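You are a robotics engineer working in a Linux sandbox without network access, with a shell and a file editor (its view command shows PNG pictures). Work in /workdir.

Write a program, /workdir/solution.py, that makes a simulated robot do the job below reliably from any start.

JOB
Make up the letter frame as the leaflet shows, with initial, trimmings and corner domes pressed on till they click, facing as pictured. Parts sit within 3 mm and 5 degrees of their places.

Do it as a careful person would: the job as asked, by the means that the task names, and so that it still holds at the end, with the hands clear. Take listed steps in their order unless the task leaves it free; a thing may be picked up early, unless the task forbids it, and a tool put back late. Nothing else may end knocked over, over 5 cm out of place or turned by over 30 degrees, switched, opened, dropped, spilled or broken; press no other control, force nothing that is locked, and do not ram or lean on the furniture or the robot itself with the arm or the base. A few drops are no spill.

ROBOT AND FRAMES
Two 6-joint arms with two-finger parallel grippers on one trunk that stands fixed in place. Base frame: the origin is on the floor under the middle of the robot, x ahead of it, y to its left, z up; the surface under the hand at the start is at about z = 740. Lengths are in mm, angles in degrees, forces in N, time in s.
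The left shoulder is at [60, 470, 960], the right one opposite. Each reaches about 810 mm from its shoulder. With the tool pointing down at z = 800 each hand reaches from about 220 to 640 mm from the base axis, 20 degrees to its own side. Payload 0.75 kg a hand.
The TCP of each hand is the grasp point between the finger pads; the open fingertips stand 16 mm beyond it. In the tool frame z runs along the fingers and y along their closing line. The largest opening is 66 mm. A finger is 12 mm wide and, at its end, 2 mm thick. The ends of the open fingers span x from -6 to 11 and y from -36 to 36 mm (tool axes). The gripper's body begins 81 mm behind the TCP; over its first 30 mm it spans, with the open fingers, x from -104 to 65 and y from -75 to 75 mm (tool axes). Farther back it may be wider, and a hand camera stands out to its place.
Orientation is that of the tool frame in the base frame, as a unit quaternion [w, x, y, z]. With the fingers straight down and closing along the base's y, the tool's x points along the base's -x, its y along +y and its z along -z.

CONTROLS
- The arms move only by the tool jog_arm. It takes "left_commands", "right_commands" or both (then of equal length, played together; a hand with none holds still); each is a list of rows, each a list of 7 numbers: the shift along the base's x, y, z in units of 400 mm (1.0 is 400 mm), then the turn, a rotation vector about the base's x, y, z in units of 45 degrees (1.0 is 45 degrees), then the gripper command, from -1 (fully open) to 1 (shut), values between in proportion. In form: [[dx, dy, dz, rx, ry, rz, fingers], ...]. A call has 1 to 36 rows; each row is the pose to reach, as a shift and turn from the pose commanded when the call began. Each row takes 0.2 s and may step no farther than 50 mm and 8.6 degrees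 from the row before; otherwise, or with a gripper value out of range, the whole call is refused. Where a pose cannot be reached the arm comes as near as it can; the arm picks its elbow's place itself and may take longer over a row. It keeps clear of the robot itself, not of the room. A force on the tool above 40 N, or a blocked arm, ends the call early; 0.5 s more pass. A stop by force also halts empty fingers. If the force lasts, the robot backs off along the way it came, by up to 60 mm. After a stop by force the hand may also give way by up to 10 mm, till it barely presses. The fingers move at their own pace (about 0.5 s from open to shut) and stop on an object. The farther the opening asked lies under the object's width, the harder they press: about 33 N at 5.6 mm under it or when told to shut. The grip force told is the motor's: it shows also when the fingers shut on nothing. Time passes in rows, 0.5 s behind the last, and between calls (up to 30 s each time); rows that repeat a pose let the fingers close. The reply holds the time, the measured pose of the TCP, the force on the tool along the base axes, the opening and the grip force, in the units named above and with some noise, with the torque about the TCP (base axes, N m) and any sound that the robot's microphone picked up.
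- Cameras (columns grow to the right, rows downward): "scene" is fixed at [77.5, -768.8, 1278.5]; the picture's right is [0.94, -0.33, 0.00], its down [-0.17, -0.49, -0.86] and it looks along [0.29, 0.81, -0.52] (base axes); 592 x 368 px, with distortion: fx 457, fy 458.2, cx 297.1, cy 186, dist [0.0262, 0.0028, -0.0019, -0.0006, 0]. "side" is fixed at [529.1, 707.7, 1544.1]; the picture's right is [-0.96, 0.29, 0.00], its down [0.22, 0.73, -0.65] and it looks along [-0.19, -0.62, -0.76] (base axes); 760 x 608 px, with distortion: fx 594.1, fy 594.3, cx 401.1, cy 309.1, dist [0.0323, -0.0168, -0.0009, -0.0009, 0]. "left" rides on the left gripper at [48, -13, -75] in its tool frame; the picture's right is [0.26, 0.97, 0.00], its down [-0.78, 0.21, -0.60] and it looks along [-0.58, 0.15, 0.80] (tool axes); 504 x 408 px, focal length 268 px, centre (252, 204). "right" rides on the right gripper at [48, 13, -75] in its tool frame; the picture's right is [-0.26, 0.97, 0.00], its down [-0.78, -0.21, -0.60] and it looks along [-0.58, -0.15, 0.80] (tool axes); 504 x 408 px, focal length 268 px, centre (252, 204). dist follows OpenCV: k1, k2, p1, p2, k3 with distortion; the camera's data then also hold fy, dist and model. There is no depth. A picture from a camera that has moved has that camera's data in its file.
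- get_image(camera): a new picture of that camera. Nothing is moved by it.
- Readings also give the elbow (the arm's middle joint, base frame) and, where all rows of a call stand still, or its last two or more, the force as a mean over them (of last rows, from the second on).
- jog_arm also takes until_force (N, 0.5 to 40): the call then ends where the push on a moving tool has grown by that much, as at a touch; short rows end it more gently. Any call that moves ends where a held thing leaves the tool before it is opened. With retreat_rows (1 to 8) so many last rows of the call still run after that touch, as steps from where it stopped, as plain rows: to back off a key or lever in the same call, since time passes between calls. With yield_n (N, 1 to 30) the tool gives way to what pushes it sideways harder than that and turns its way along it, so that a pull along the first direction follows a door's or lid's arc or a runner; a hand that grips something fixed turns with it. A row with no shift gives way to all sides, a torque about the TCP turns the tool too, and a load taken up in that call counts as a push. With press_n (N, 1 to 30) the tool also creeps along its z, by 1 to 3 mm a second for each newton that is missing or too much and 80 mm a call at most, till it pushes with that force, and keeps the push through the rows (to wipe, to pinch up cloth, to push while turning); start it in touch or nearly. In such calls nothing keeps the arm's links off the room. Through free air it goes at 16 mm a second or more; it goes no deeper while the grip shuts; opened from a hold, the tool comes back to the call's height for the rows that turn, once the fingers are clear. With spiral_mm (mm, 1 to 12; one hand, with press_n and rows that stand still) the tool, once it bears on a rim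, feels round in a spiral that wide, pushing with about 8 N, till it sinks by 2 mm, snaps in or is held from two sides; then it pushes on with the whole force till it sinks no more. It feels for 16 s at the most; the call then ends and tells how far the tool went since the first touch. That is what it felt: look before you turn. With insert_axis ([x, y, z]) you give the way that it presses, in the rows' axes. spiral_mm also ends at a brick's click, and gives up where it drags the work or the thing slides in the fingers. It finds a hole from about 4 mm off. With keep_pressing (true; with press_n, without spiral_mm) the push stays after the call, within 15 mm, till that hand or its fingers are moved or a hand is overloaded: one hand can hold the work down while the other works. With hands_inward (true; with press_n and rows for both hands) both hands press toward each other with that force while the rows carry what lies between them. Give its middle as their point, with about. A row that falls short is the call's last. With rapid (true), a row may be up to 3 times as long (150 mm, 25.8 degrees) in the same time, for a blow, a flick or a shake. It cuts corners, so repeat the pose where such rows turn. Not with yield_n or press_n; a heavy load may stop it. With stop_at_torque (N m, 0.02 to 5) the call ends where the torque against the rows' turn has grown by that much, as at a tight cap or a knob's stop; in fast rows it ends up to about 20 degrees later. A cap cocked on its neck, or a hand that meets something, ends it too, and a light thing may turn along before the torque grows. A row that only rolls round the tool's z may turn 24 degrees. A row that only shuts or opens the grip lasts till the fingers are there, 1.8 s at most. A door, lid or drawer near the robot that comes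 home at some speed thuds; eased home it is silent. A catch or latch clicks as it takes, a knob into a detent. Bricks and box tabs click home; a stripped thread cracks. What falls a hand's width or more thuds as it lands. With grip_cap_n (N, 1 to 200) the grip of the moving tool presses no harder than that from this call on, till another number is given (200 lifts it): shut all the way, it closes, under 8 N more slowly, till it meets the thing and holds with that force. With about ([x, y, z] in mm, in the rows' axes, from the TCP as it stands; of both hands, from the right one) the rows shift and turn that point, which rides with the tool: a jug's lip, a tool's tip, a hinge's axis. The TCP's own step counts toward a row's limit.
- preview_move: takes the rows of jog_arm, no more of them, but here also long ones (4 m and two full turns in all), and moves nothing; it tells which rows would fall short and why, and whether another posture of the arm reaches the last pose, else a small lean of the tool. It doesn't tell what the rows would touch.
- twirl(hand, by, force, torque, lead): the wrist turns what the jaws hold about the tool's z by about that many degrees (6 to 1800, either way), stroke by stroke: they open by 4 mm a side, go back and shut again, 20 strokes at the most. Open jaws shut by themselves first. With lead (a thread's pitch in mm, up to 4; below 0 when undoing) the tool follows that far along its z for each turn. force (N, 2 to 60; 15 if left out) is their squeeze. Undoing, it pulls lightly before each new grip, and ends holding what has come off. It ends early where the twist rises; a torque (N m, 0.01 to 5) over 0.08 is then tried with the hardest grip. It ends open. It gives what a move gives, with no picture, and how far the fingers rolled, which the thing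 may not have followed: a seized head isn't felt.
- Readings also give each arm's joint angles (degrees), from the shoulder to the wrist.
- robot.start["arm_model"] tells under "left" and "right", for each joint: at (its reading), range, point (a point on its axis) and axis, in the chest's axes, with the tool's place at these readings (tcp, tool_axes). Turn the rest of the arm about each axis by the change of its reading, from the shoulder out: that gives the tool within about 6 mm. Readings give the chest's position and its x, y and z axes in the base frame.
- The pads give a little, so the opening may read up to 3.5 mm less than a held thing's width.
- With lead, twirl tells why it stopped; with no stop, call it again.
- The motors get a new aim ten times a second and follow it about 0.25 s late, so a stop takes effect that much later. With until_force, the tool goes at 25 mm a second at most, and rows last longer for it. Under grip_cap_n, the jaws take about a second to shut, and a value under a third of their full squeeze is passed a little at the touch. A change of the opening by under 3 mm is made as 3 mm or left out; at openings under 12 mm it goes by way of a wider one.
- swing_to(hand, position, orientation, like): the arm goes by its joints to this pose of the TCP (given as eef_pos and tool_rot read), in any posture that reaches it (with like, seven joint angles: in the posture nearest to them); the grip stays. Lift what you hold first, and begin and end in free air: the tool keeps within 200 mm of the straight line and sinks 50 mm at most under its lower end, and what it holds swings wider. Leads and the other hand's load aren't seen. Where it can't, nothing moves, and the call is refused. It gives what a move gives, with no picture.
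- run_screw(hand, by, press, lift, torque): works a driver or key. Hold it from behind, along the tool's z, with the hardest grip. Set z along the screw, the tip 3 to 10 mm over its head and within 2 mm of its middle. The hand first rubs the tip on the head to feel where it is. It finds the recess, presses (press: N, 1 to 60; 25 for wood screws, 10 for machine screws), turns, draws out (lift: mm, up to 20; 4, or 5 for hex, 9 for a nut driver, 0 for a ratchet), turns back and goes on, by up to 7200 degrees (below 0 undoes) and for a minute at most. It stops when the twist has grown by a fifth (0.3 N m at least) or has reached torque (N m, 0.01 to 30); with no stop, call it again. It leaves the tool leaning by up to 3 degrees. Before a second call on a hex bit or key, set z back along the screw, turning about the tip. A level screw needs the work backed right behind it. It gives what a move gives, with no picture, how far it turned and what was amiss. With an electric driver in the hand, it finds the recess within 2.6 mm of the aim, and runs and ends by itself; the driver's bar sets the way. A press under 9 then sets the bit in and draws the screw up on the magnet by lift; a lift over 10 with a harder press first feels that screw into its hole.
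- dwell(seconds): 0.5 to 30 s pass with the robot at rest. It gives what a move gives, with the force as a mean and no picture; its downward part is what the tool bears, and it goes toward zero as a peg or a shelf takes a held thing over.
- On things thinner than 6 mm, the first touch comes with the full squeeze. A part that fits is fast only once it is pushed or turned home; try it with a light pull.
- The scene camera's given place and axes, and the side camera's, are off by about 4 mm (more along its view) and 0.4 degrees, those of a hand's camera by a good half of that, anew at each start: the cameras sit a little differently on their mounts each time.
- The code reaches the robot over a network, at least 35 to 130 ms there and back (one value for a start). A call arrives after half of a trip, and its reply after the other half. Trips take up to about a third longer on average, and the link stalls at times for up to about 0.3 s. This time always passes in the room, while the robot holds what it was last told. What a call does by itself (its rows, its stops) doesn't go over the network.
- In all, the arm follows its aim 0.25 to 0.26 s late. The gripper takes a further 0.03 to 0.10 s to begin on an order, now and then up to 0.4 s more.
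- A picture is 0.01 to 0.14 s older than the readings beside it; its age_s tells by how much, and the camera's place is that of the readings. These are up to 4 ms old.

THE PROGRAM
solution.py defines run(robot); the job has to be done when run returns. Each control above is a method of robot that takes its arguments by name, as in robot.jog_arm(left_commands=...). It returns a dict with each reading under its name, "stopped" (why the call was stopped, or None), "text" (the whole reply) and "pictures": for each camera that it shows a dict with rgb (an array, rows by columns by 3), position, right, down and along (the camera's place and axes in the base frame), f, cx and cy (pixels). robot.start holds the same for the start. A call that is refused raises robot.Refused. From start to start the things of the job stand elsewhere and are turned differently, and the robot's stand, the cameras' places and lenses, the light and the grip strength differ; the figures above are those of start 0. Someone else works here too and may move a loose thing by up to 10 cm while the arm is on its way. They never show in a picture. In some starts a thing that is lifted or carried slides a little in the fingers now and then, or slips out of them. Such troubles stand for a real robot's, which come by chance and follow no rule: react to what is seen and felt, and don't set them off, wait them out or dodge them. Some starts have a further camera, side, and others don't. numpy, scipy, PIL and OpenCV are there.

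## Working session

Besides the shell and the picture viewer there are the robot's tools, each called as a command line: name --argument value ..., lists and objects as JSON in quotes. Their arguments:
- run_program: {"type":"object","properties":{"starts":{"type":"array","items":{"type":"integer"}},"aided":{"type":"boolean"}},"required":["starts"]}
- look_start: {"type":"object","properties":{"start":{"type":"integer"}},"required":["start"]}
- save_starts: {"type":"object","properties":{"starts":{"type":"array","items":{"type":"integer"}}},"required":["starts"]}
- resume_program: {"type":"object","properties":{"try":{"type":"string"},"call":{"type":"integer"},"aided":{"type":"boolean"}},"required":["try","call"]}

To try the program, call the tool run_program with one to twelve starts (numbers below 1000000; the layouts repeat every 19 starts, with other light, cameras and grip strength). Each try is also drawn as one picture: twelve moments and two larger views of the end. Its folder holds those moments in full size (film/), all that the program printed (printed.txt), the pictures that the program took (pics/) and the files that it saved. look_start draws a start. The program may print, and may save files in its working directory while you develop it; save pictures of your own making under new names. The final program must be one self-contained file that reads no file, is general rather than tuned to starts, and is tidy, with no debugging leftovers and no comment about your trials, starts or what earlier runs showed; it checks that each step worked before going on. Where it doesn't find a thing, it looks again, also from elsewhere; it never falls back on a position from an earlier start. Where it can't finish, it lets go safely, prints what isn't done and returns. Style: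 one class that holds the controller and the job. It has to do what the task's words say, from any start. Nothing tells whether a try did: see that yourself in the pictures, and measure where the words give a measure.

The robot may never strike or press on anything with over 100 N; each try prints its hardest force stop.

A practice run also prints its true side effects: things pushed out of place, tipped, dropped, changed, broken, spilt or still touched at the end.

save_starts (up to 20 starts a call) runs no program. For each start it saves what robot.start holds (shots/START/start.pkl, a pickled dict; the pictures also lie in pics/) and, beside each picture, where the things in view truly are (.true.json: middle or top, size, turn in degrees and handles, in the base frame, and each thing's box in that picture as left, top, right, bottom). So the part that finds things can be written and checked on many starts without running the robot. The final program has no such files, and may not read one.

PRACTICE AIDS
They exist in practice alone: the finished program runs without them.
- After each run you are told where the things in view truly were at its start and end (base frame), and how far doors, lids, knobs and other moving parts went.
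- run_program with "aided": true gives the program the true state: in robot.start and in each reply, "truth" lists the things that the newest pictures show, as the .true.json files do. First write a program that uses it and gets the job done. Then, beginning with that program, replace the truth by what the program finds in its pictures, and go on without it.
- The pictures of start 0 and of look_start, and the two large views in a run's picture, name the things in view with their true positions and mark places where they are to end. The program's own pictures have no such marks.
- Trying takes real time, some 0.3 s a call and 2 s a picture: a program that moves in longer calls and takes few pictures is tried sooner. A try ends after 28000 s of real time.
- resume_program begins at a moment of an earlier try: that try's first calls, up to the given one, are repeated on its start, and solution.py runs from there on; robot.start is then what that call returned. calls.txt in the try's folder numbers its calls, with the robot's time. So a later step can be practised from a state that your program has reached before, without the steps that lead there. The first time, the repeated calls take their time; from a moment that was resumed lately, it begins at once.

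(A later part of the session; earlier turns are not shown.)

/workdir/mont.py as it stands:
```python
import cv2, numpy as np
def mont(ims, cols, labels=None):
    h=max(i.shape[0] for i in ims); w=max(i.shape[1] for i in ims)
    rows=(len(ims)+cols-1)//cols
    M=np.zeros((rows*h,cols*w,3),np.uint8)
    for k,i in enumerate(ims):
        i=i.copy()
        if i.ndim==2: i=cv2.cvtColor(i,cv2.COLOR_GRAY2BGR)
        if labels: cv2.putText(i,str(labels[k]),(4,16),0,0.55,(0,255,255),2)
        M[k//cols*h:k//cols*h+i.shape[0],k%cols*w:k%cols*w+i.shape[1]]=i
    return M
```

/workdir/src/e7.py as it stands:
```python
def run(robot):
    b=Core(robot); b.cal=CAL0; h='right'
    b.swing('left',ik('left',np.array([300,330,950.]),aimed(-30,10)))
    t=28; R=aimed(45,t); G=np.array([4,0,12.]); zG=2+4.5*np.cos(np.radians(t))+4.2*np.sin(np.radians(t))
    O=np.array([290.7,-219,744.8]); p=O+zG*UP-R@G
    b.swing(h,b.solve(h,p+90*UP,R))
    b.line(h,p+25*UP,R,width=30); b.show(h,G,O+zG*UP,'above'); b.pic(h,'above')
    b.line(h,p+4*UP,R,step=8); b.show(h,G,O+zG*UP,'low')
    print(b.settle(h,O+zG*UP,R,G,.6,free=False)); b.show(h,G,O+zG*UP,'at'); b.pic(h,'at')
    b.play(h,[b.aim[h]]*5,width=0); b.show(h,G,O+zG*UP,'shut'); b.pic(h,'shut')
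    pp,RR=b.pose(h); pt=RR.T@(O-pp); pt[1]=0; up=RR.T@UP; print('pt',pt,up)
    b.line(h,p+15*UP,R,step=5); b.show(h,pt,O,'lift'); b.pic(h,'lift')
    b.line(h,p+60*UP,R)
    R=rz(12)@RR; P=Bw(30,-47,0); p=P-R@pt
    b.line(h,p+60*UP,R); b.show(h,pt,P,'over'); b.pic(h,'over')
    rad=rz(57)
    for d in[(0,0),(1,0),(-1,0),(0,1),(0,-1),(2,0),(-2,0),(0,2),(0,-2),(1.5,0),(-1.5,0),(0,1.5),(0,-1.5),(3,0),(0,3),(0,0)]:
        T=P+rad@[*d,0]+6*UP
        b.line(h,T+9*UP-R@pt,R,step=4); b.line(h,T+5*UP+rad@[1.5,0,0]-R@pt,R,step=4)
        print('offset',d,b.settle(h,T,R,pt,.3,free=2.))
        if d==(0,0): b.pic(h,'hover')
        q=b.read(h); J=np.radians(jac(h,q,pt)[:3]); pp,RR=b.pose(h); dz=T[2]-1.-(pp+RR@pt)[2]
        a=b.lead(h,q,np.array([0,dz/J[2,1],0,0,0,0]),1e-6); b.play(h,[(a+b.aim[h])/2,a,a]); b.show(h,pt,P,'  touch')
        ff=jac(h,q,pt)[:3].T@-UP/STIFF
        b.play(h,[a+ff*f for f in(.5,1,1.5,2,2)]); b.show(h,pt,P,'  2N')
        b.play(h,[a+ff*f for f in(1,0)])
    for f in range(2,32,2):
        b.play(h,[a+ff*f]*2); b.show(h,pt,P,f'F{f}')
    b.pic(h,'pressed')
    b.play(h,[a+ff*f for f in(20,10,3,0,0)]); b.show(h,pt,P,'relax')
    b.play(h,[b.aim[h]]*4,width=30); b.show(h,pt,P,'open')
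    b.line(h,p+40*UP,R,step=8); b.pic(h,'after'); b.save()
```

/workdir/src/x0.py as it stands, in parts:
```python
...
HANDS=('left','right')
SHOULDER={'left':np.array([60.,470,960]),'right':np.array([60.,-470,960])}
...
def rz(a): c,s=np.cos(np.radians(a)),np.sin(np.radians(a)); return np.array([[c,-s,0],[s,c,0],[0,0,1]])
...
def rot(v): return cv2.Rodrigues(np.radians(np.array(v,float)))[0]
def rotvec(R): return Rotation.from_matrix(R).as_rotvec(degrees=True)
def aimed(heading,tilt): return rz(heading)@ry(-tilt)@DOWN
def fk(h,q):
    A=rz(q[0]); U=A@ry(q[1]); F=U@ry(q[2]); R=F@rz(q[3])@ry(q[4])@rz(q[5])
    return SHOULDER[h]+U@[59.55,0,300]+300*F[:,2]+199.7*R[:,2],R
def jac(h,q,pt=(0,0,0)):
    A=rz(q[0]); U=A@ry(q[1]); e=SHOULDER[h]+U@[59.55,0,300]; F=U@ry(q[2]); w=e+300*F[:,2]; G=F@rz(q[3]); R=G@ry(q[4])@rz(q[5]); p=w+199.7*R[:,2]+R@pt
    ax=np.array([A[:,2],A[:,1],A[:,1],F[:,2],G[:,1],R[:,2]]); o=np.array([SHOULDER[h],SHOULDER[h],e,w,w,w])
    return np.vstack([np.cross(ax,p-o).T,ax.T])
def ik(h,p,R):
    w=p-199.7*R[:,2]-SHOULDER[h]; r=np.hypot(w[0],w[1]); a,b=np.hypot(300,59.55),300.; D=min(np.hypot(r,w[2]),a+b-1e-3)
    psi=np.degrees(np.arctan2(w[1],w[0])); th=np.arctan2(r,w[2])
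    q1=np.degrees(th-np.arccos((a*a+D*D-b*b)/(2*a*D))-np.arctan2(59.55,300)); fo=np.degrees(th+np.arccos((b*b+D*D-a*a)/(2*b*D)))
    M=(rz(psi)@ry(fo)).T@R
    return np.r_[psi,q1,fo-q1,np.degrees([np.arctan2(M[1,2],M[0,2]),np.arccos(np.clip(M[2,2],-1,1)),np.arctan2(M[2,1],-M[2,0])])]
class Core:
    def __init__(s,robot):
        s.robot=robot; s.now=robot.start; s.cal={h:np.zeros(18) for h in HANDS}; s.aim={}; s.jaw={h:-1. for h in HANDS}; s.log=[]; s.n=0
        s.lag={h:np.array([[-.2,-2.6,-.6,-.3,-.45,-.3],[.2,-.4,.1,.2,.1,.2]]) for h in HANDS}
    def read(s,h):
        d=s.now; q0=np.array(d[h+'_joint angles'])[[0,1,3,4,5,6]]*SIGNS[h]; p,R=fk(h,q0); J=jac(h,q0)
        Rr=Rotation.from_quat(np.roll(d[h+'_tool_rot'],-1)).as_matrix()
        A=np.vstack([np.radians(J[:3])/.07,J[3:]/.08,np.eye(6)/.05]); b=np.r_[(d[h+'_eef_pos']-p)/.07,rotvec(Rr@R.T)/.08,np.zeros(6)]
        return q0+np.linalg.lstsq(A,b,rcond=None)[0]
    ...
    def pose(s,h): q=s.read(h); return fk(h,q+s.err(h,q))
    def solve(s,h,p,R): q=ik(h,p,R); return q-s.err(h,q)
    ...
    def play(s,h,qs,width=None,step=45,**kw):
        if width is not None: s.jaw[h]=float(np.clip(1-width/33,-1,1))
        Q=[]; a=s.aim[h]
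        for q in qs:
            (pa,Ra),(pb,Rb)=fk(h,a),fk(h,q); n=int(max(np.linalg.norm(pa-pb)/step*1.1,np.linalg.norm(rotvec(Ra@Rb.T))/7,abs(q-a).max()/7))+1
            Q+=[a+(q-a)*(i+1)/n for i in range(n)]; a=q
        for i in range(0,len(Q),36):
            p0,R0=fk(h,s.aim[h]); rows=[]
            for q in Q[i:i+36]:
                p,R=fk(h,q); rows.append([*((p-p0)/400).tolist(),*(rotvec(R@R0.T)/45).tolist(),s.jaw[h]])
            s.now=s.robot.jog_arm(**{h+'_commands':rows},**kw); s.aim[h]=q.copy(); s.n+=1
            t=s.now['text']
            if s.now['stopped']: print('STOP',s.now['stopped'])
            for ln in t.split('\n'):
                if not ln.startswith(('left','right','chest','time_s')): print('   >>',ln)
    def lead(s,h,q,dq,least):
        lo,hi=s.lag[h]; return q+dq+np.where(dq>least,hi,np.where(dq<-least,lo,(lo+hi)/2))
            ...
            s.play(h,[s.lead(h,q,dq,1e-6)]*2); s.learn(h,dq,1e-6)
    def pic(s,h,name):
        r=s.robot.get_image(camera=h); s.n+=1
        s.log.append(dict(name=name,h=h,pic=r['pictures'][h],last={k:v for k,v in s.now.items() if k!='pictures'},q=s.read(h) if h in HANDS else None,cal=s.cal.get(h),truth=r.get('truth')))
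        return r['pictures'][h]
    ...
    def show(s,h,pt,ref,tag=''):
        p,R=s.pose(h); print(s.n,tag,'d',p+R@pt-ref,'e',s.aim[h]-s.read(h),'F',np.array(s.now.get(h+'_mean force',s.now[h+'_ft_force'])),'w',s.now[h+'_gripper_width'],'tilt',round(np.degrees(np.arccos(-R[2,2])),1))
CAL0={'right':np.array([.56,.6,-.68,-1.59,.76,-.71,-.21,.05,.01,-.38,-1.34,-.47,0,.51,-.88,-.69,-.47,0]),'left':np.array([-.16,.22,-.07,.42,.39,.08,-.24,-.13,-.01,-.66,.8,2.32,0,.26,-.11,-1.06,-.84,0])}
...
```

```bash
cd /workdir; grep -v "stops so far" runs/009_start0/printed.txt | cut -c1-170 | head -90
```

```text
3 above d [ 0.13 -1.27 27.19] e [ -0.35   0.2    0.4  -20.62   0.64  20.53] F [ 0.3 -0.8  1.2] w 30.0 tilt 27.4
5 low d [-4.94  2.34  5.51] e [-0.81  0.5   0.47 -9.34  1.8   8.62] F [0.3 0.6 3.8] w 30.0 tilt 27.1
(10, array([0.37, 0.53, 0.  ]), np.float64(0.4029273666132802))
15 at d [-0.54 -0.71 -0.4 ] e [-0.07 -0.78 -0.31 -5.65  0.25  5.39] F [-1.1 -0.2 -1.1] w 30.0 tilt 23.8
17 shut d [-0.33 -0.53 -0.22] e [-0.05 -0.76 -0.24 -6.43  0.35  6.12] F [-1.16 -0.3  -0.15] w 17.0 tilt 23.8
pt [ 6.55  0.   19.32] [-0.4  -0.   -0.92]
19 lift d [-2.26  3.59 17.45] e [-0.14 -1.24 -0.04 -3.13  0.79  3.04] F [ 4.1  3.7 -4.4] w 17.0 tilt 28.4
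22 over d [-2.83 -3.52 53.32] e [ 0.06 -0.16 -0.86  0.23  0.02 -0.31] F [-4.  -7.4  0.5] w 17.0 tilt 22.7
offset (0, 0) (10, array([-5.74,  2.05,  0.  ]), np.float64(-8.429353674563618))
37   touch d [10.98 -2.53  8.61] e [-0.17 -0.27  0.17 -0.66 -0.53  0.5 ] F [-1.7 -5.2  3. ] w 17.0 tilt 30.5
38   2N d [11.75 -3.75  6.8 ] e [-0.07  0.42  0.65 -0.    0.2   0.03] F [2.9 5.2 7.7] w 16.9 tilt 30.4
offset (1, 0) (10, array([-5.23,  0.96,  0.  ]), np.float64(-4.792934696551878))
52   touch d [10.27  1.31 11.13] e [-0.01  0.09 -0.31 -0.69 -0.39  0.79] F [-5.6 -7.5  7.3] w 17.0 tilt 32.5
53   2N d [10.62  1.47 11.05] e [-0.05  0.9   0.24  0.25  0.32 -0.  ] F [-0.3 -2.  11.5] w 17.0 tilt 32.7
offset (-1, 0) (10, array([-5.97,  1.34,  0.  ]), np.float64(-5.828037914106293))
67   touch d [ 9.64 -1.44 10.85] e [-0.11  0.17 -0.56 -0.7  -0.3   0.52] F [-1.9 -3.1  5.6] w 17.0 tilt 31.7
68   2N d [ 9.81 -1.49 10.77] e [-0.13  0.91  0.22 -0.25  0.08  0.14] F [-2.8 -3.3 10.4] w 17.0 tilt 31.6
offset (0, 1) (0, array([ 0.13, -0.22,  0.  ]), np.float64(-4.566084614065069))
72   touch d [3.31 0.63 8.5 ] e [-0.24 -0.09 -0.17 -0.64 -0.41  0.25] F [-4.3 -4.   5.3] w 17.0 tilt 23.8
73   2N d [ 0.98 -0.34  3.14] e [-0.46  0.35  0.15 -0.26  0.7  -0.25] F [3.2 8.4 4.9] w 17.0 tilt 23.4
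offset (0, -1) (10, array([-4.8 ,  1.45,  0.  ]), np.float64(-9.095461175398682))
87   touch d [10.38 -2.46  8.42] e [ 0.   -0.12 -0.38 -0.82 -0.31  0.82] F [-2.7 -4.5  3.3] w 17.0 tilt 32.4
88   2N d [10.89 -2.31  7.16] e [-0.02  0.55  0.15  0.3   0.48 -0.3 ] F [3.6 6.4 6.6] w 17.0 tilt 32.6
offset (2, 0) (10, array([-4.14,  1.23,  0.  ]), np.float64(-6.782727709113097))
102   touch d [10.31  0.3   9.47] e [ 0.01 -0.06 -0.44 -0.54 -0.41  0.63] F [-2.3 -5.7  3.8] w 17.0 tilt 32.9
103   2N d [11.25 -1.73  5.98] e [ 0.12  0.43  0.14  0.27  0.12 -0.25] F [4.6 5.5 6. ] w 17.0 tilt 32.7
offset (-2, 0) (10, array([-4.57,  0.86,  0.  ]), np.float64(-5.003309623869736))
117   touch d [ 7.98 -0.94 11.46] e [-0.09  0.07 -0.26 -0.89 -0.52  0.88] F [-4.8 -8.5  5.6] w 17.0 tilt 33.5
118   2N d [ 8.54 -0.68 11.31] e [-0.13  0.85  0.25  0.32  0.19 -0.09] F [ 0.9  2.2 13.2] w 17.0 tilt 33.7
offset (0, 2) (10, array([-4.43,  0.97, -0.  ]), np.float64(-6.084891079178043))
132   touch d [ 7.3   1.   10.63] e [-0.04  0.05 -0.48 -0.73 -0.36  0.7 ] F [-4.3 -5.4  6.4] w 17.0 tilt 33.2
133   2N d [ 7.39  1.13 10.58] e [-0.15  0.88 -0.05  0.58  0.31 -0.29] F [-0.5 -0.9 12. ] w 17.0 tilt 33.5
offset (0, -2) (10, array([-5.35,  0.08,  0.  ]), np.float64(-9.48133345543113))
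147   touch d [12.4  -2.19  7.46] e [-0.01 -0.29 -0.36 -0.42 -0.38  0.23] F [-3.1 -6.9  2.2] w 17.0 tilt 30.7
148   2N d [12.58 -2.94  5.26] e [-0.01  0.34  0.17  0.35  0.38 -0.42] F [1.  1.1 5.3] w 17.0 tilt 30.6
offset (1.5, 0) (10, array([-5.01,  1.64,  0.  ]), np.float64(-5.435987706680233))
162   touch d [10.88 -0.94  8.31] e [-0.05 -0.12 -0.58 -0.29 -0.18  0.37] F [-1.6 -4.3  2.5] w 17.0 tilt 31.0
163   2N d [11.02 -2.26  5.77] e [ 0.01  0.51 -0.05  0.21  0.47 -0.33] F [0.6 0.8 5.1] w 17.0 tilt 30.7
offset (-1.5, 0) (10, array([-4.43,  0.83,  0.  ]), np.float64(-8.017334792509036))
177   touch d [ 8.61 -0.77 10.78] e [ 0.03  0.06 -0.56 -0.55 -0.04  0.46] F [-0.9  0.2  5.2] w 17.0 tilt 33.5
178   2N d [ 8.61 -0.76 10.7 ] e [-0.01  0.88 -0.01  0.25  0.49 -0.14] F [ 1.4 -1.3 10.1] w 17.0 tilt 33.5
offset (0, 1.5) (10, array([-4.33,  1.74,  0.  ]), np.float64(-8.575794789431786))
192   touch d [ 8.28  0.87 10.75] e [-0.01 -0.03 -0.52 -0.38  0.01  0.3 ] F [-3.3 -5.3  3.9] w 17.0 tilt 33.2
193   2N d [ 8.36  0.81 10.65] e [-0.03  0.75  0.18  0.14  0.38  0.21] F [ 0.3 -0.4  8.5] w 17.0 tilt 33.2
offset (0, -1.5) (10, array([-5.74,  2.32, -0.  ]), np.float64(-6.373946277155053))
207   touch d [11.09 -2.68  8.9 ] e [ 0.   -0.14 -0.31 -0.96 -0.36  0.92] F [-3.1 -5.1  3.8] w 16.9 tilt 30.0
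208   2N d [13.2  -4.63  5.87] e [ 0.09  0.34  0.25  0.45  0.38 -0.46] F [2.3 3.3 9.8] w 16.9 tilt 30.1
offset (3, 0) (10, array([-5.5 ,  0.97,  0.  ]), np.float64(-5.969348213519485))
222   touch d [11.68 -0.12  6.91] e [ 0.05 -0.18 -0.4  -0.64 -0.35  0.57] F [-3.3 -5.   1. ] w 16.9 tilt 30.8
223   2N d [11.85 -1.36  4.29] e [ 0.1   0.45  0.08 -0.01  0.4   0.06] F [3.5 3.7 7. ] w 16.9 tilt 30.6
offset (0, 3) (10, array([-5.12,  0.81,  0.  ]), np.float64(-4.691160156858306))
237   touch d [ 7.67  0.83 10.05] e [ 0.04 -0.01 -0.38 -0.64 -0.52  0.49] F [-2.9 -3.   4.9] w 16.9 tilt 32.3
238   2N d [7.7  0.94 9.97] e [0.01 0.84 0.11 0.1  0.22 0.18] F [-1.2 -4.2 12. ] w 16.9 tilt 32.4
offset (0, 0) (10, array([-5.22,  0.04,  0.  ]), np.float64(-7.025433793419101))
253   touch d [ 8.88  0.25 10.76] e [-0.07  0.2  -0.36 -0.82 -0.43  0.71] F [-4.1 -3.4  5.7] w 17.0 tilt 33.4
254   2N d [ 9.18  0.41 10.66] e [-0.09  0.93  0.42 -0.27 -0.07  0.65] F [-2.6 -5.1 12.2] w 16.9 tilt 33.4
256 F2 d [ 9.27  0.59 10.56] e [-0.08  0.88  0.51 -0.35 -0.09  0.76] F [ 0.5  3.5 14.1] w 16.9 tilt 33.4
257 F4 d [ 9.25  0.38 10.46] e [-0.08  1.74  1.01  0.23  0.5   0.66] F [ 3.7  4.3 14.8] w 17.0 tilt 33.3
258 F6 d [ 8.77 -1.06  9.04] e [-0.04  2.52  1.55  0.46  0.81  0.08] F [ 5.   6.7 17.7] w 17.2 tilt 32.9
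259 F8 d [ 8.13 -2.24  8.01] e [-0.07  3.37  1.96  1.    1.25 -0.2 ] F [ 6.4 10.6 21.7] w 17.2 tilt 32.7
260 F10 d [ 8.11 -2.45  7.82] e [-0.07  4.22  2.47  1.6   1.85 -0.4 ] F [10.1 16.1 28. ] w 17.2 tilt 32.7
STOP stopped in row 2 (right hand): the force on the tool passed its limit at 42 N (the readings are from after the stop); the commanded pose is now the measured one
   >> stopped in row 2 (right hand): the force on the tool passed its limit at 42 N (the readings are from after the stop); the commanded pose is now the measured one
261 F12 d [ 7.74 -2.12  8.23] e [-0.16  5.13  2.94  2.45  2.47 -0.87] F [-0.2 -0.4  1.2] w 17.2 tilt 32.8
262 F14 d [ 6.63 -2.78  8.  ] e [-0.19  6.07  3.35  2.69  2.94 -0.86] F [2.4 4.7 4.8] w 17.2 tilt 32.5
263 F16 d [ 3.97 -5.52  7.98] e [-0.29  7.41  3.06  3.17  3.44 -1.15] F [ 7.7 14.5  7.4] w 17.2 tilt 32.1
264 F18 d [ -0.72 -13.62   1.87] e [-0.48  8.44  2.26  3.91  3.44 -2.13] F [ 3.7  9.8 10.7] w 17.0 tilt 31.0
265 F20 d [ -3.02 -18.03   1.75] e [-0.45  9.9   1.73  4.22  3.98 -2.01] F [ 5.8 10.9 14.7] w 16.9 tilt 30.5
266 F22 d [ -4.27 -22.06   1.68] e [-0.43 11.14  1.64  4.66  4.16 -2.08] F [ 7.6 14.7 19.8] w 17.0 tilt 30.1
STOP stopped in row 2 (right hand): the force on the tool passed its limit at 40 N (the readings are from after the stop); the commanded pose is now the measured one
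   >> stopped in row 2 (right hand): the force on the tool passed its limit at 40 N (the readings are from after the stop); the commanded pose is now the measured one
267 F24 d [ -4.56 -22.39   2.21] e [-0.5  12.22  1.71  5.85  5.12 -2.38] F [ 0.  -2.4  1.4] w 17.0 tilt 30.3
268 F26 d [ -5.03 -22.71   2.32] e [-0.52 13.19  2.01  6.48  5.88 -1.97] F [ 9.6 14.9 -1.1] w 17.0 tilt 30.3
269 F28 d [-13.24 -30.28   2.08] e [-0.92 15.16  0.68  6.43  5.74 -2.64] F [1.3 6.5 8.8] w 16.9 tilt 29.1
270 F30 d [-15.28 -36.4    2.02] e [-0.96 16.54  0.29  7.04  5.62 -3.41] F [ 4.1 10.5 11.4] w 16.9 tilt 28.6
272 relax d [ 51.28  87.88 143.67] e [ 0.58  1.45 16.18 -2.19  3.69  5.33] F [-3.9 -8.5  1.2] w 16.9 tilt 50.8
273 open d [ 51.88  89.66 145.11] e [ 0.57  1.26 16.63 -2.18  3.8   5.32] F [-3.27 -6.42  1.08] w 29.9 tilt 51.2
```

```bash
cd /workdir; cat > sheet.py <<'E'
import sys,pickle,cv2,numpy as np
from mont import *
def crop(l,box=(132,40,372,240),s=2,gam=.75):
    x0,y0,x1,y1=box; im=(255*(l['pic']['rgb'][y0:y1,x0:x1][::-1,::-1,::-1]/255)**gam).astype(np.uint8)
    return cv2.resize(im,None,fx=s,fy=s,interpolation=cv2.INTER_CUBIC)
if __name__=='__main__':
    L=pickle.load(open(f'runs/{sys.argv[1]}/log.pkl','rb'))
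    if len(sys.argv)>2: L=[l for l in L if any(k in l['name'] for k in sys.argv[2].split(','))]
    cv2.imwrite('v/a.png',mont([crop(l) for l in L],4,[l['name'] for l in L]))
E
python sheet.py 009_start0
```

```text
(no output)
```

View /workdir/v/a.png

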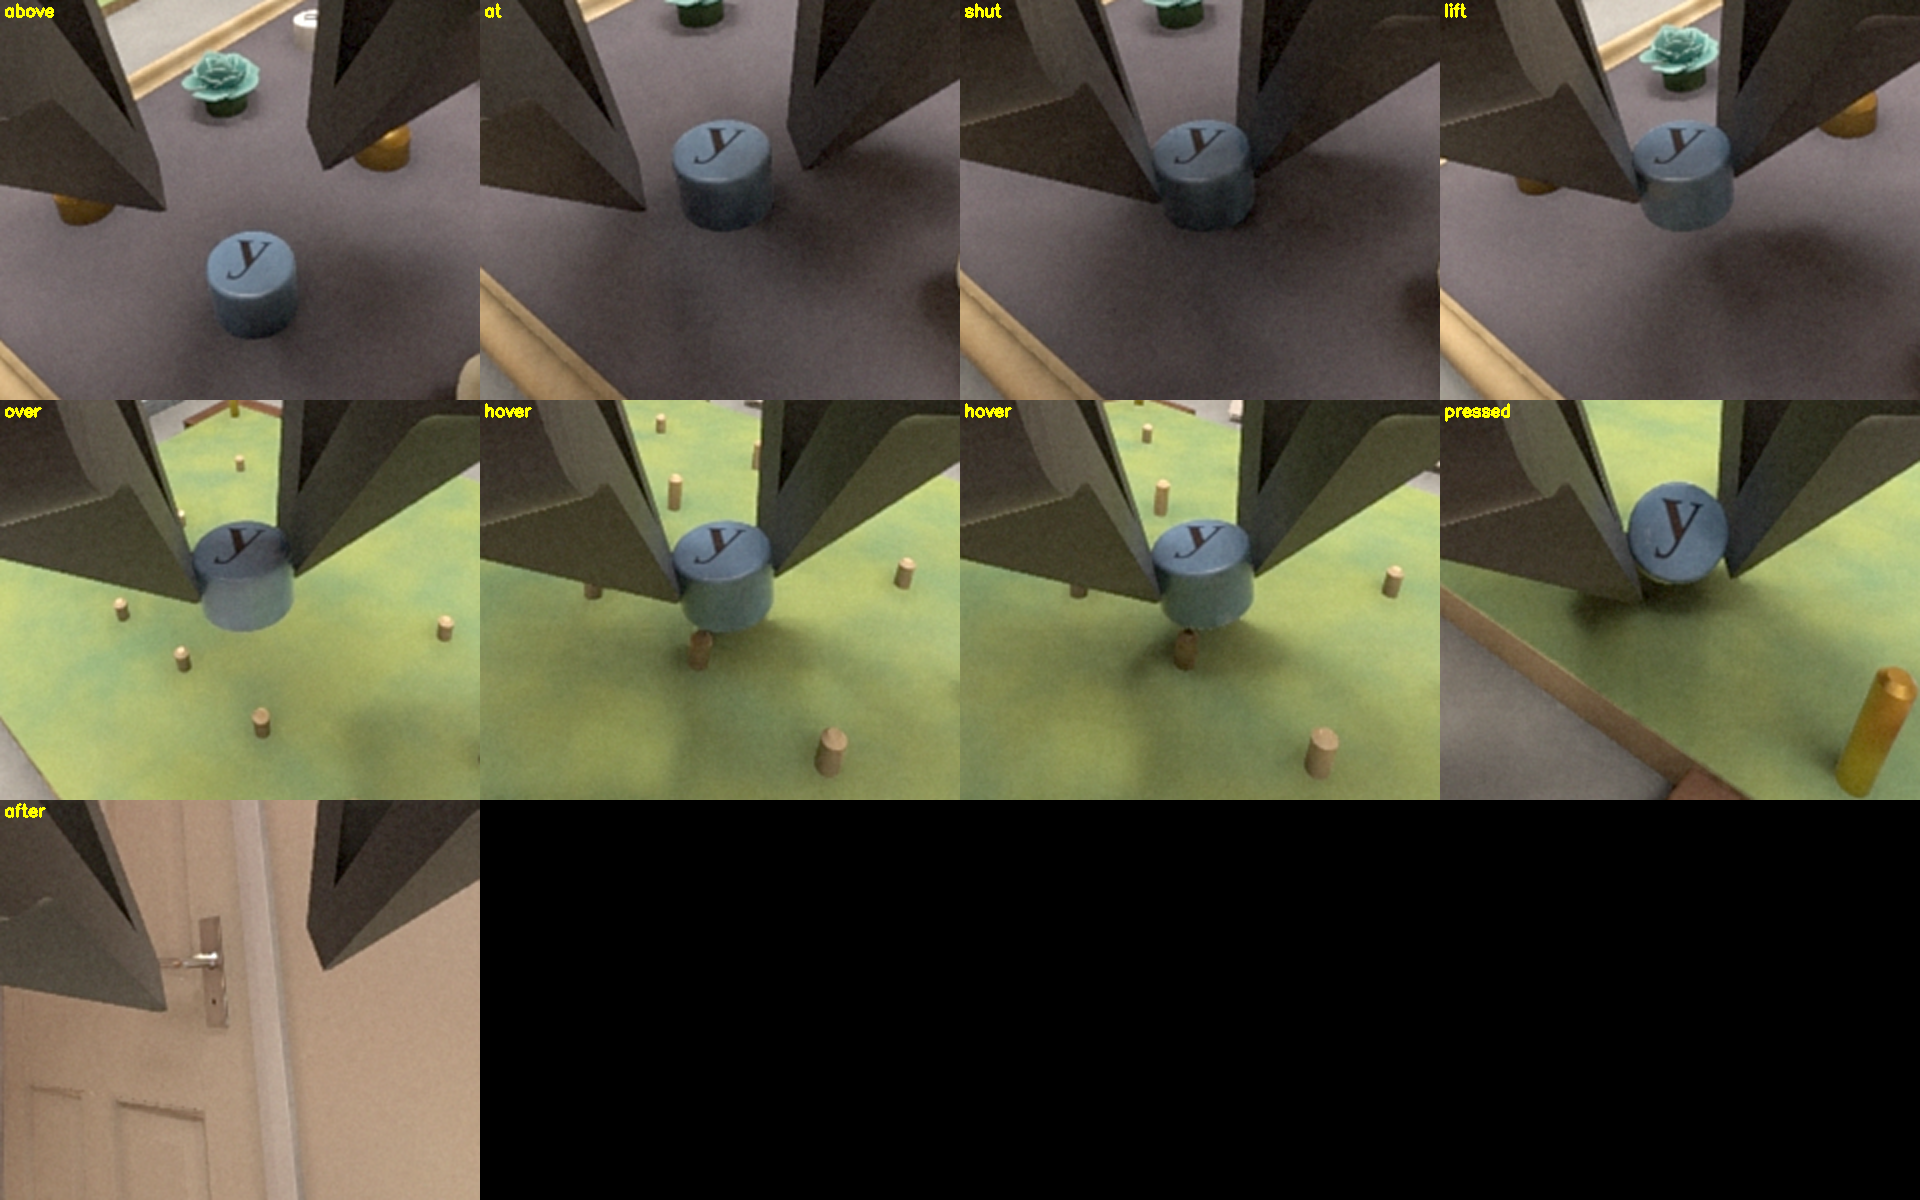

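```bash
cd /workdir; cat > t11.py <<'E'
exec(open('src/x0.py').read())
h='right'
for dh in(0,25):
  print('heading off',dh)
  for r in(250,300,350,400,450,500,550,600,630,660,690,720):
    s=f'{r}: '
    for t in(0,10,20,30,40,50):
        R=aimed(40+dh,t); p=SHOULDER[h]+rz(40)@[r,0,-206]-R@[4,0,12]; q=ik(h,p,R)
        ok=np.linalg.norm(fk(h,q)[0]-p)<.5
        s+=f'| t{t} q1 {q[1]:3.0f} q3 {q[2]:3.0f} q5 {q[4]*np.sign(np.cos(np.radians(q[3]))):3.0f} ' if ok else '|'+' '*25
    print(s)
E
python t11.py
```

```text
heading off 0
250: | t0 q1  13 q3 142 q5  25 | t10 q1  10 q3 149 q5  10 | t20 q1  10 q3 156 q5  -6 | t30 q1  13 q3 163 q5 -26 | t40 q1  23 q3 168 q5 -50 | t50 q1  39 q3 170 q5 -79 
300: | t0 q1  19 q3 131 q5  30 | t10 q1  15 q3 139 q5  16 | t20 q1  14 q3 146 q5  -0 | t30 q1  15 q3 153 q5 -18 | t40 q1  21 q3 158 q5 -39 | t50 q1  31 q3 162 q5 -63 
350: | t0 q1  24 q3 120 q5  36 | t10 q1  21 q3 128 q5  21 | t20 q1  19 q3 136 q5   5 | t30 q1  19 q3 143 q5 -12 | t40 q1  22 q3 148 q5 -31 | t50 q1  29 q3 152 q5 -51 
400: | t0 q1  30 q3 108 q5  42 | t10 q1  26 q3 117 q5  27 | t20 q1  24 q3 125 q5  11 | t30 q1  23 q3 132 q5  -5 | t40 q1  25 q3 138 q5 -23 | t50 q1  30 q3 143 q5 -42 
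450: | t0 q1  37 q3  94 q5  49 | t10 q1  32 q3 104 q5  33 | t20 q1  29 q3 113 q5  17 | t30 q1  28 q3 121 q5   1 | t40 q1  29 q3 128 q5 -16 | t50 q1  32 q3 132 q5 -34 
500: | t0 q1  45 q3  79 q5  57 | t10 q1  39 q3  90 q5  40 | t20 q1  35 q3 100 q5  24 | t30 q1  33 q3 109 q5   7 | t40 q1  33 q3 116 q5 -10 | t50 q1  36 q3 121 q5 -27 
550: | t0 q1  55 q3  59 q5  66 | t10 q1  47 q3  74 q5  49 | t20 q1  42 q3  86 q5  32 | t30 q1  40 q3  96 q5  15 | t40 q1  39 q3 104 q5  -2 | t50 q1  40 q3 110 q5 -20 
600: | t0 q1  74 q3  20 q5  86 | t10 q1  58 q3  52 q5  60 | t20 q1  51 q3  69 q5  40 | t30 q1  47 q3  81 q5  23 | t40 q1  45 q3  90 q5   5 | t50 q1  45 q3  97 q5 -12 
630: |                         | t10 q1  69 q3  31 q5  71 | t20 q1  57 q3  55 q5  47 | t30 q1  52 q3  70 q5  28 | t40 q1  49 q3  80 q5  10 | t50 q1  49 q3  88 q5  -7 
660: |                         |                         | t20 q1  67 q3  36 q5  57 | t30 q1  58 q3  57 q5  35 | t40 q1  54 q3  70 q5  16 | t50 q1  53 q3  78 q5  -2 
690: |                         |                         |                         | t30 q1  67 q3  39 q5  44 | t40 q1  60 q3  57 q5  23 | t50 q1  58 q3  67 q5   4 
720: |                         |                         |                         |                         | t40 q1  69 q3  39 q5  32 | t50 q1  64 q3  54 q5  12 
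heading off 25
250: | t0 q1  13 q3 142 q5  25 | t10 q1  11 q3 149 q5  13 | t20 q1  10 q3 155 q5 -11 | t30 q1  14 q3 160 q5 -25 | t40 q1  21 q3 163 q5 -43 | t50 q1  33 q3 164 q5 -60 
300: | t0 q1  19 q3 131 q5  30 | t10 q1  16 q3 138 q5  18 | t20 q1  15 q3 145 q5  11 | t30 q1  16 q3 150 q5 -21 | t40 q1  21 q3 154 q5 -37 | t50 q1  30 q3 156 q5 -54 
350: | t0 q1  24 q3 120 q5  36 | t10 q1  21 q3 127 q5  23 | t20 q1  19 q3 134 q5  13 | t30 q1  20 q3 140 q5 -17 | t40 q1  23 q3 145 q5 -31 | t50 q1  29 q3 147 q5 -48 
400: | t0 q1  30 q3 108 q5  42 | t10 q1  27 q3 116 q5  29 | t20 q1  25 q3 123 q5  18 | t30 q1  24 q3 129 q5  16 | t40 q1  26 q3 134 q5 -27 | t50 q1  31 q3 138 q5 -42 
450: | t0 q1  37 q3  94 q5  49 | t10 q1  33 q3 103 q5  35 | t20 q1  30 q3 111 q5  23 | t30 q1  29 q3 118 q5  17 | t40 q1  30 q3 124 q5 -23 | t50 q1  34 q3 128 q5 -36 
500: | t0 q1  45 q3  79 q5  57 | t10 q1  40 q3  89 q5  42 | t20 q1  36 q3  98 q5  29 | t30 q1  35 q3 106 q5  20 | t40 q1  35 q3 112 q5 -21 | t50 q1  37 q3 116 q5 -32 
550: | t0 q1  54 q3  59 q5  66 | t10 q1  48 q3  73 q5  50 | t20 q1  44 q3  84 q5  36 | t30 q1  41 q3  93 q5  24 | t40 q1  41 q3  99 q5  21 | t50 q1  42 q3 104 q5 -28 
600: | t0 q1  73 q3  21 q5  86 | t10 q1  59 q3  51 q5  62 | t20 q1  52 q3  66 q5  45 | t30 q1  49 q3  77 q5  31 | t40 q1  47 q3  85 q5  23 | t50 q1  48 q3  91 q5 -25 
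630: |                         | t10 q1  71 q3  27 q5  74 | t20 q1  59 q3  52 q5  52 | t30 q1  54 q3  65 q5  36 | t40 q1  52 q3  75 q5  26 | t50 q1  52 q3  82 q5  25 
660: |                         |                         | t20 q1  70 q3  29 q5  63 | t30 q1  61 q3  51 q5  43 | t40 q1  57 q3  63 q5  30 | t50 q1  56 q3  71 q5  25 
690: |                         |                         |                         | t30 q1  72 q3  28 q5  54 | t40 q1  64 q3  49 q5  36 | t50 q1  62 q3  59 q5  27 
720: |                         |                         |                         |                         | t40 q1  78 q3  21 q5  48 | t50 q1  70 q3  43 q5  32 
```

```bash
cd /workdir; python - <<'E'
s=open('src/x0.py').read()
a=s.index('    def lead(s'); b=s.index('    def pic(s')
s=s[:a]+'''    def band(s,h,q):
        r=abs(jac(h,q)[2,1]); w=np.array([.17,.3+.0016*r,.3,.22,.22,.22])
        return np.array([0,-.45-w[1],-.25,-.03,-.17,-.03]),w
    def nudge(s,h,dq,hold=1,**kw):
        side=np.sign(dq); w=s.band(h,s.aim[h])[1]
        s.play(h,[s.aim[h]+dq+(side-s.side[h])*w]*(1+hold),**kw); s.side[h]=side
    def line(s,h,p,R,width=None,step=30,hold=1):
        p0,R0=s.pose(h); v=rotvec(R@R0.T); n=int(max(np.linalg.norm(p-p0)/step,np.linalg.norm(v)/6))+1; q=s.read(h); Q=[]
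        for i in range(1,n+1):
            t=s.solve(h,p0+(p-p0)*i/n,rot(v*i/n)@R0); side=np.clip((t-q)*n/.1,-1,1); mid,w=s.band(h,t)
            if i==1: Q.append(q+mid+side*w)
            Q.append(t+mid+side*w); q=t
        s.play(h,Q+[Q[-1]]*hold,width); s.side[h]=side
    def settle(s,h,p,R,pt,tol=.4,tries=10,free=True):
        """bring tool point pt on to the shoulder's arc through p"""
        for k in range(tries+1):
            q=s.read(h); pp,RR=s.pose(h); J=np.radians(jac(h,q,pt)[:3]); e=p-pp-RR@pt
            d=np.linalg.solve(J[:,:3],e); lat=e-J[:,1]*e[2]/J[2,1]
            if s.verbose: print('      it',k,lat[:2],round(e[2],2),s.aim[h]-q,q)
            if k==tries or (np.linalg.norm(lat)<tol and (free or abs(e[2])<.7)): return k,lat,round(e[2],2)
            dq=np.zeros(6); dq[:3]=d
            for j in(0,2):
                c=J[:,j]-J[:,1]*J[2,j]/J[2,1]
                if np.linalg.norm(c*dq[j])<tol*.6: dq[j]=0
            dq[1]=(e[2]-J[2,2]*dq[2])/J[2,1]
            if free:
                room=-(e[2]-J[2,2]*dq[2]); dq[1]=0 if room>free else (e[2]+free+1.5-J[2,2]*dq[2])/J[2,1]
            elif abs(dq[1]*J[2,1])<.5: dq[1]=0
            s.nudge(h,dq*.85)
'''+s[b:]
s=s.replace("s.lag={h:np.array([[-.2,-2.6,-.6,-.3,-.45,-.3],[.2,-.4,.1,.2,.1,.2]]) for h in HANDS}","s.side={h:np.zeros(6) for h in HANDS}; s.verbose=False")
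s=s.replace("if not ln.startswith(('left','right','chest','time_s'))","if not ln.startswith(('left','right','chest','time_s','stops so','stopped in'))")
s=s.replace("""            if s.now['stopped']: print('STOP',s.now['stopped'])""","""            if s.now['stopped']: print('STOP',s.now['stopped']); s.aim[h]=s.read(h); return""")
s=s.replace("""'w',s.now[h+'_gripper_width']""","""'tau',jac(h,s.read(h)).T@np.r_[s.now[h+'_ft_force'],np.array(s.now[h+'_moment'])*1000]/1000,'w',s.now[h+'_gripper_width']""")
open('src/x0.py','w').write(s)
s=open('src/e7.py').read()
s=s.replace("t=28; R=aimed(45,t)","t=18; R=aimed(-20,t)").replace("R=rz(12)@RR","R=rz(77)@RR")
s=s.replace("b.line(h,p+60*UP,R); b.show(h,pt,P,'over')","b.play(h,[b.solve(h,p+70*UP,R)]); b.line(h,p+50*UP,R); b.show(h,pt,P,'over')")
s=s.replace("a=b.lead(h,q,np.array([0,dz/J[2,1],0,0,0,0]),1e-6); b.play(h,[(a+b.aim[h])/2,a,a]);","b.nudge(h,np.array([0,dz/J[2,1],0,0,0,0])); a=b.aim[h];")
s=s.replace("        print('offset'","        b.verbose=d[0]==1\n        print('offset'")
s=s.replace("for f in range(2,32,2):\n","for f in range(2,32,2):\n        if b.now['stopped'] or b.now[h+'_ft_force'][2]>30: break\n")
s=s.replace("b.play(h,[a+ff*f for f in(20,10,3,0,0)])","b.play(h,[a+ff*f*k for k in(.6,.3,.1,0,0)])")
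open('src/e7.py','w').write(s)
E
cat src/x0.py src/e7.py > solution.py
```

```text
(no output)
```

run_program --starts '[0]' --aided true

```text
start 0: the program ran to its end; ended at 233 s after 208 calls; force stops 0; side effects: none; picture: runs/010_start0/film.png
truly, at the start (base frame, mm): long moulding middle [425.0, 238.0, 746.0], turned 1.0 degrees; short moulding middle [295.0, 308.0, 746.0], turned 7.0 degrees; long moulding middle [326.0, 381.0, 746.0], turned 168.0 degrees; short moulding middle [455.0, 456.0, 746.0], turned -8.0 degrees; mount card middle [265.0, 158.0, 752.0], turned -4.0 degrees; dotted initial middle [283.0, -49.0, 746.0], turned -108.0 degrees; corner dome middle [298.0, -162.0, 751.0], turned -97.0 degrees; corner dome middle [277.0, -335.0, 751.0], turned -97.0 degrees; corner dome middle [351.0, -227.0, 751.0], turned -97.0 degrees; corner dome middle [404.0, -292.0, 751.0], turned -97.0 degrees; large rose middle [411.0, -234.0, 755.0], turned -97.0 degrees; large rose middle [284.0, -277.0, 755.0], turned -27.0 degrees; small rose middle [358.0, -169.0, 753.0], turned -67.0 degrees; small rose middle [456.0, -356.0, 753.0], turned 43.0 degrees; medium rose middle [337.0, -342.0, 754.0], turned -87.0 degrees; leaf sprig middle [484.0, -191.0, 753.0], turned -47.0 degrees
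truly, at the end (base frame, mm): long moulding middle [425.0, 238.0, 746.0], turned 1.0 degrees; short moulding middle [295.0, 308.0, 746.0], turned 7.0 degrees; long moulding middle [326.0, 381.0, 746.0], turned 168.0 degrees; short moulding middle [455.0, 456.0, 746.0], turned -8.0 degrees; mount card middle [265.0, 158.0, 752.0], turned -4.0 degrees; dotted initial middle [283.0, -49.0, 746.0], turned -108.0 degrees; corner dome middle [298.0, -162.0, 751.0], turned -97.0 degrees; corner dome middle [277.0, -335.0, 751.0], turned -97.0 degrees; corner dome middle [351.0, -227.0, 751.0], turned -97.0 degrees; corner dome middle [404.0, -292.0, 751.0], turned -97.0 degrees; large rose middle [411.0, -234.0, 755.0], turned -97.0 degrees; large rose middle [284.0, -277.0, 755.0], turned -27.0 degrees; small rose middle [358.0, -169.0, 753.0], turned -67.0 degrees; small rose middle [456.0, -356.0, 753.0], turned 43.0 degrees; medium rose middle [337.0, -342.0, 754.0], turned -87.0 degrees; leaf sprig middle [484.0, -191.0, 753.0], turned -47.0 degrees
2N d [-1.41  0.38  5.07] e [-0.08  0.64  0.   -0.09  0.72  0.  ] F [ 1.9  3.1 10.6] tau [ 0.08 -7.06 -4.62 -0.01 -1.28 -0.04] w 0.0 tilt 17.2
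offset (0, -1.5) (0, array([-0.  ,  0.09,  0.  ]), np.float64(-4.75))
169   touch d [ 1.41 -0.48  5.56] e [-0.   -0.47 -0.19 -0.05 -0.03  0.01] F [-3.8 -5.4  3.4] tau [ 0.11 -1.03  0.78  0.09  0.86  0.04] w 0.0 tilt 17.3
170   2N d [ 1.01 -1.69  4.88] e [-0.01  0.41  0.2   0.08  0.49 -0.22] F [-0.2 -1.3 10.2] tau [-0.34 -6.12 -3.15 -0.08 -0.54 -0.  ] w 0.0 tilt 17.0
offset (3, 0) (3, array([-0.15, -0.22,  0.  ]), np.float64(-6.02))
177   touch d [1.87 2.93 6.55] e [ 0.07 -0.19 -0.46 -0.27  0.05  0.33] F [ 0.2 -1.4  3. ] tau [-0.55 -1.65 -0.68 -0.11  0.01 -0.01] w 0.0 tilt 17.4
178   2N d [1.97 2.89 6.36] e [-0.01  0.66  0.04  0.04  0.78  0.08] F [ 1.2  0.3 10. ] tau [-0.5  -6.48 -3.83 -0.19 -0.99 -0.05] w 0.0 tilt 17.4
offset (0, 3) (2, array([ 0.12,  0.06, -0.  ]), np.float64(-7.32))
184   touch d [-2.21  2.    4.85] e [ 0.13 -0.38 -0.18 -0.22 -0.14  0.32] F [-2.5 -1.8  1.9] tau [ 0.67 -0.65  0.25  0.13  0.4   0.  ] w 0.0 tilt 17.2
185   2N d [-4.9  -0.77 -0.91] e [ 0.04  0.2  -0.16 -0.18  0.59  0.29] F [-1.  -0.7  8.8] tau [ 0.26 -5.26 -2.68  0.09 -0.45  0.01] w 0.0 tilt 16.5
offset (0, 0) (7, array([0.22, 0.14, 0.  ]), np.float64(-5.24))
197   touch d [-0.7  -0.54  5.25] e [ 0.03 -0.34 -0.29 -0.05 -0.14  0.03] F [-6.2 -8.6  3.8] tau [ 0.29 -0.48  1.96  0.08  1.64  0.02] w 0.0 tilt 17.1
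198   2N d [-1.75 -2.19  4.61] e [-0.    0.47  0.31  0.04 -0.08 -0.1 ] F [-3.4 -5.   9.5] tau [ 0.08 -4.82 -1.4   0.    0.41 -0.01] w 0.0 tilt 16.5
200 F2 d [-1.9  -2.23  4.4 ] e [-0.04  0.59 -0.01  0.14  0.28 -0.2 ] F [-2.6 -3.9  8.5] tau [-0.03 -4.51 -1.55  0.07  0.15  0.06] w 0.0 tilt 16.7
201 F4 d [-3.31 -4.16  3.64] e [-0.03  1.44  0.49  0.    0.35 -0.2 ] F [ 0.4 -0.4 14.3] tau [-0.29 -8.84 -4.88 -0.19 -1.02 -0.08] w 0.0 tilt 16.0
202 F6 d [-3.5  -4.48  3.32] e [-0.01  2.34  0.86 -0.12  1.14  0.3 ] F [ 3.4  5.5 21.1] tau [  0.07 -14.22  -9.26   0.01  -2.71  -0.01] w 0.0 tilt 16.0
203 F8 d [-4.53 -6.13  2.94] e [-0.01  3.23  1.32 -0.13  1.36  0.32] F [ 3.3  6.1 30.3] tau [  0.36 -19.97 -12.54   0.15  -3.44  -0.04] w 0.0 tilt 15.4
205 relax d [-4.89 -6.37  2.28] e [-0.05 -0.29 -0.69  0.11 -1.51 -0.18] F [ -8.3 -12.6  13.5] tau [ 0.05 -4.83  0.89 -0.02  2.58  0.  ] w 0.0 tilt 15.4
206 open d [-2.6  -1.73  4.08] e [-0.1  -0.21 -0.76  0.1  -0.09 -0.18] F [-2.93 -4.4   3.71] tau [ 0.04 -0.1   1.02 -0.07  0.95 -0.04] w 30.0 tilt 16.8
```

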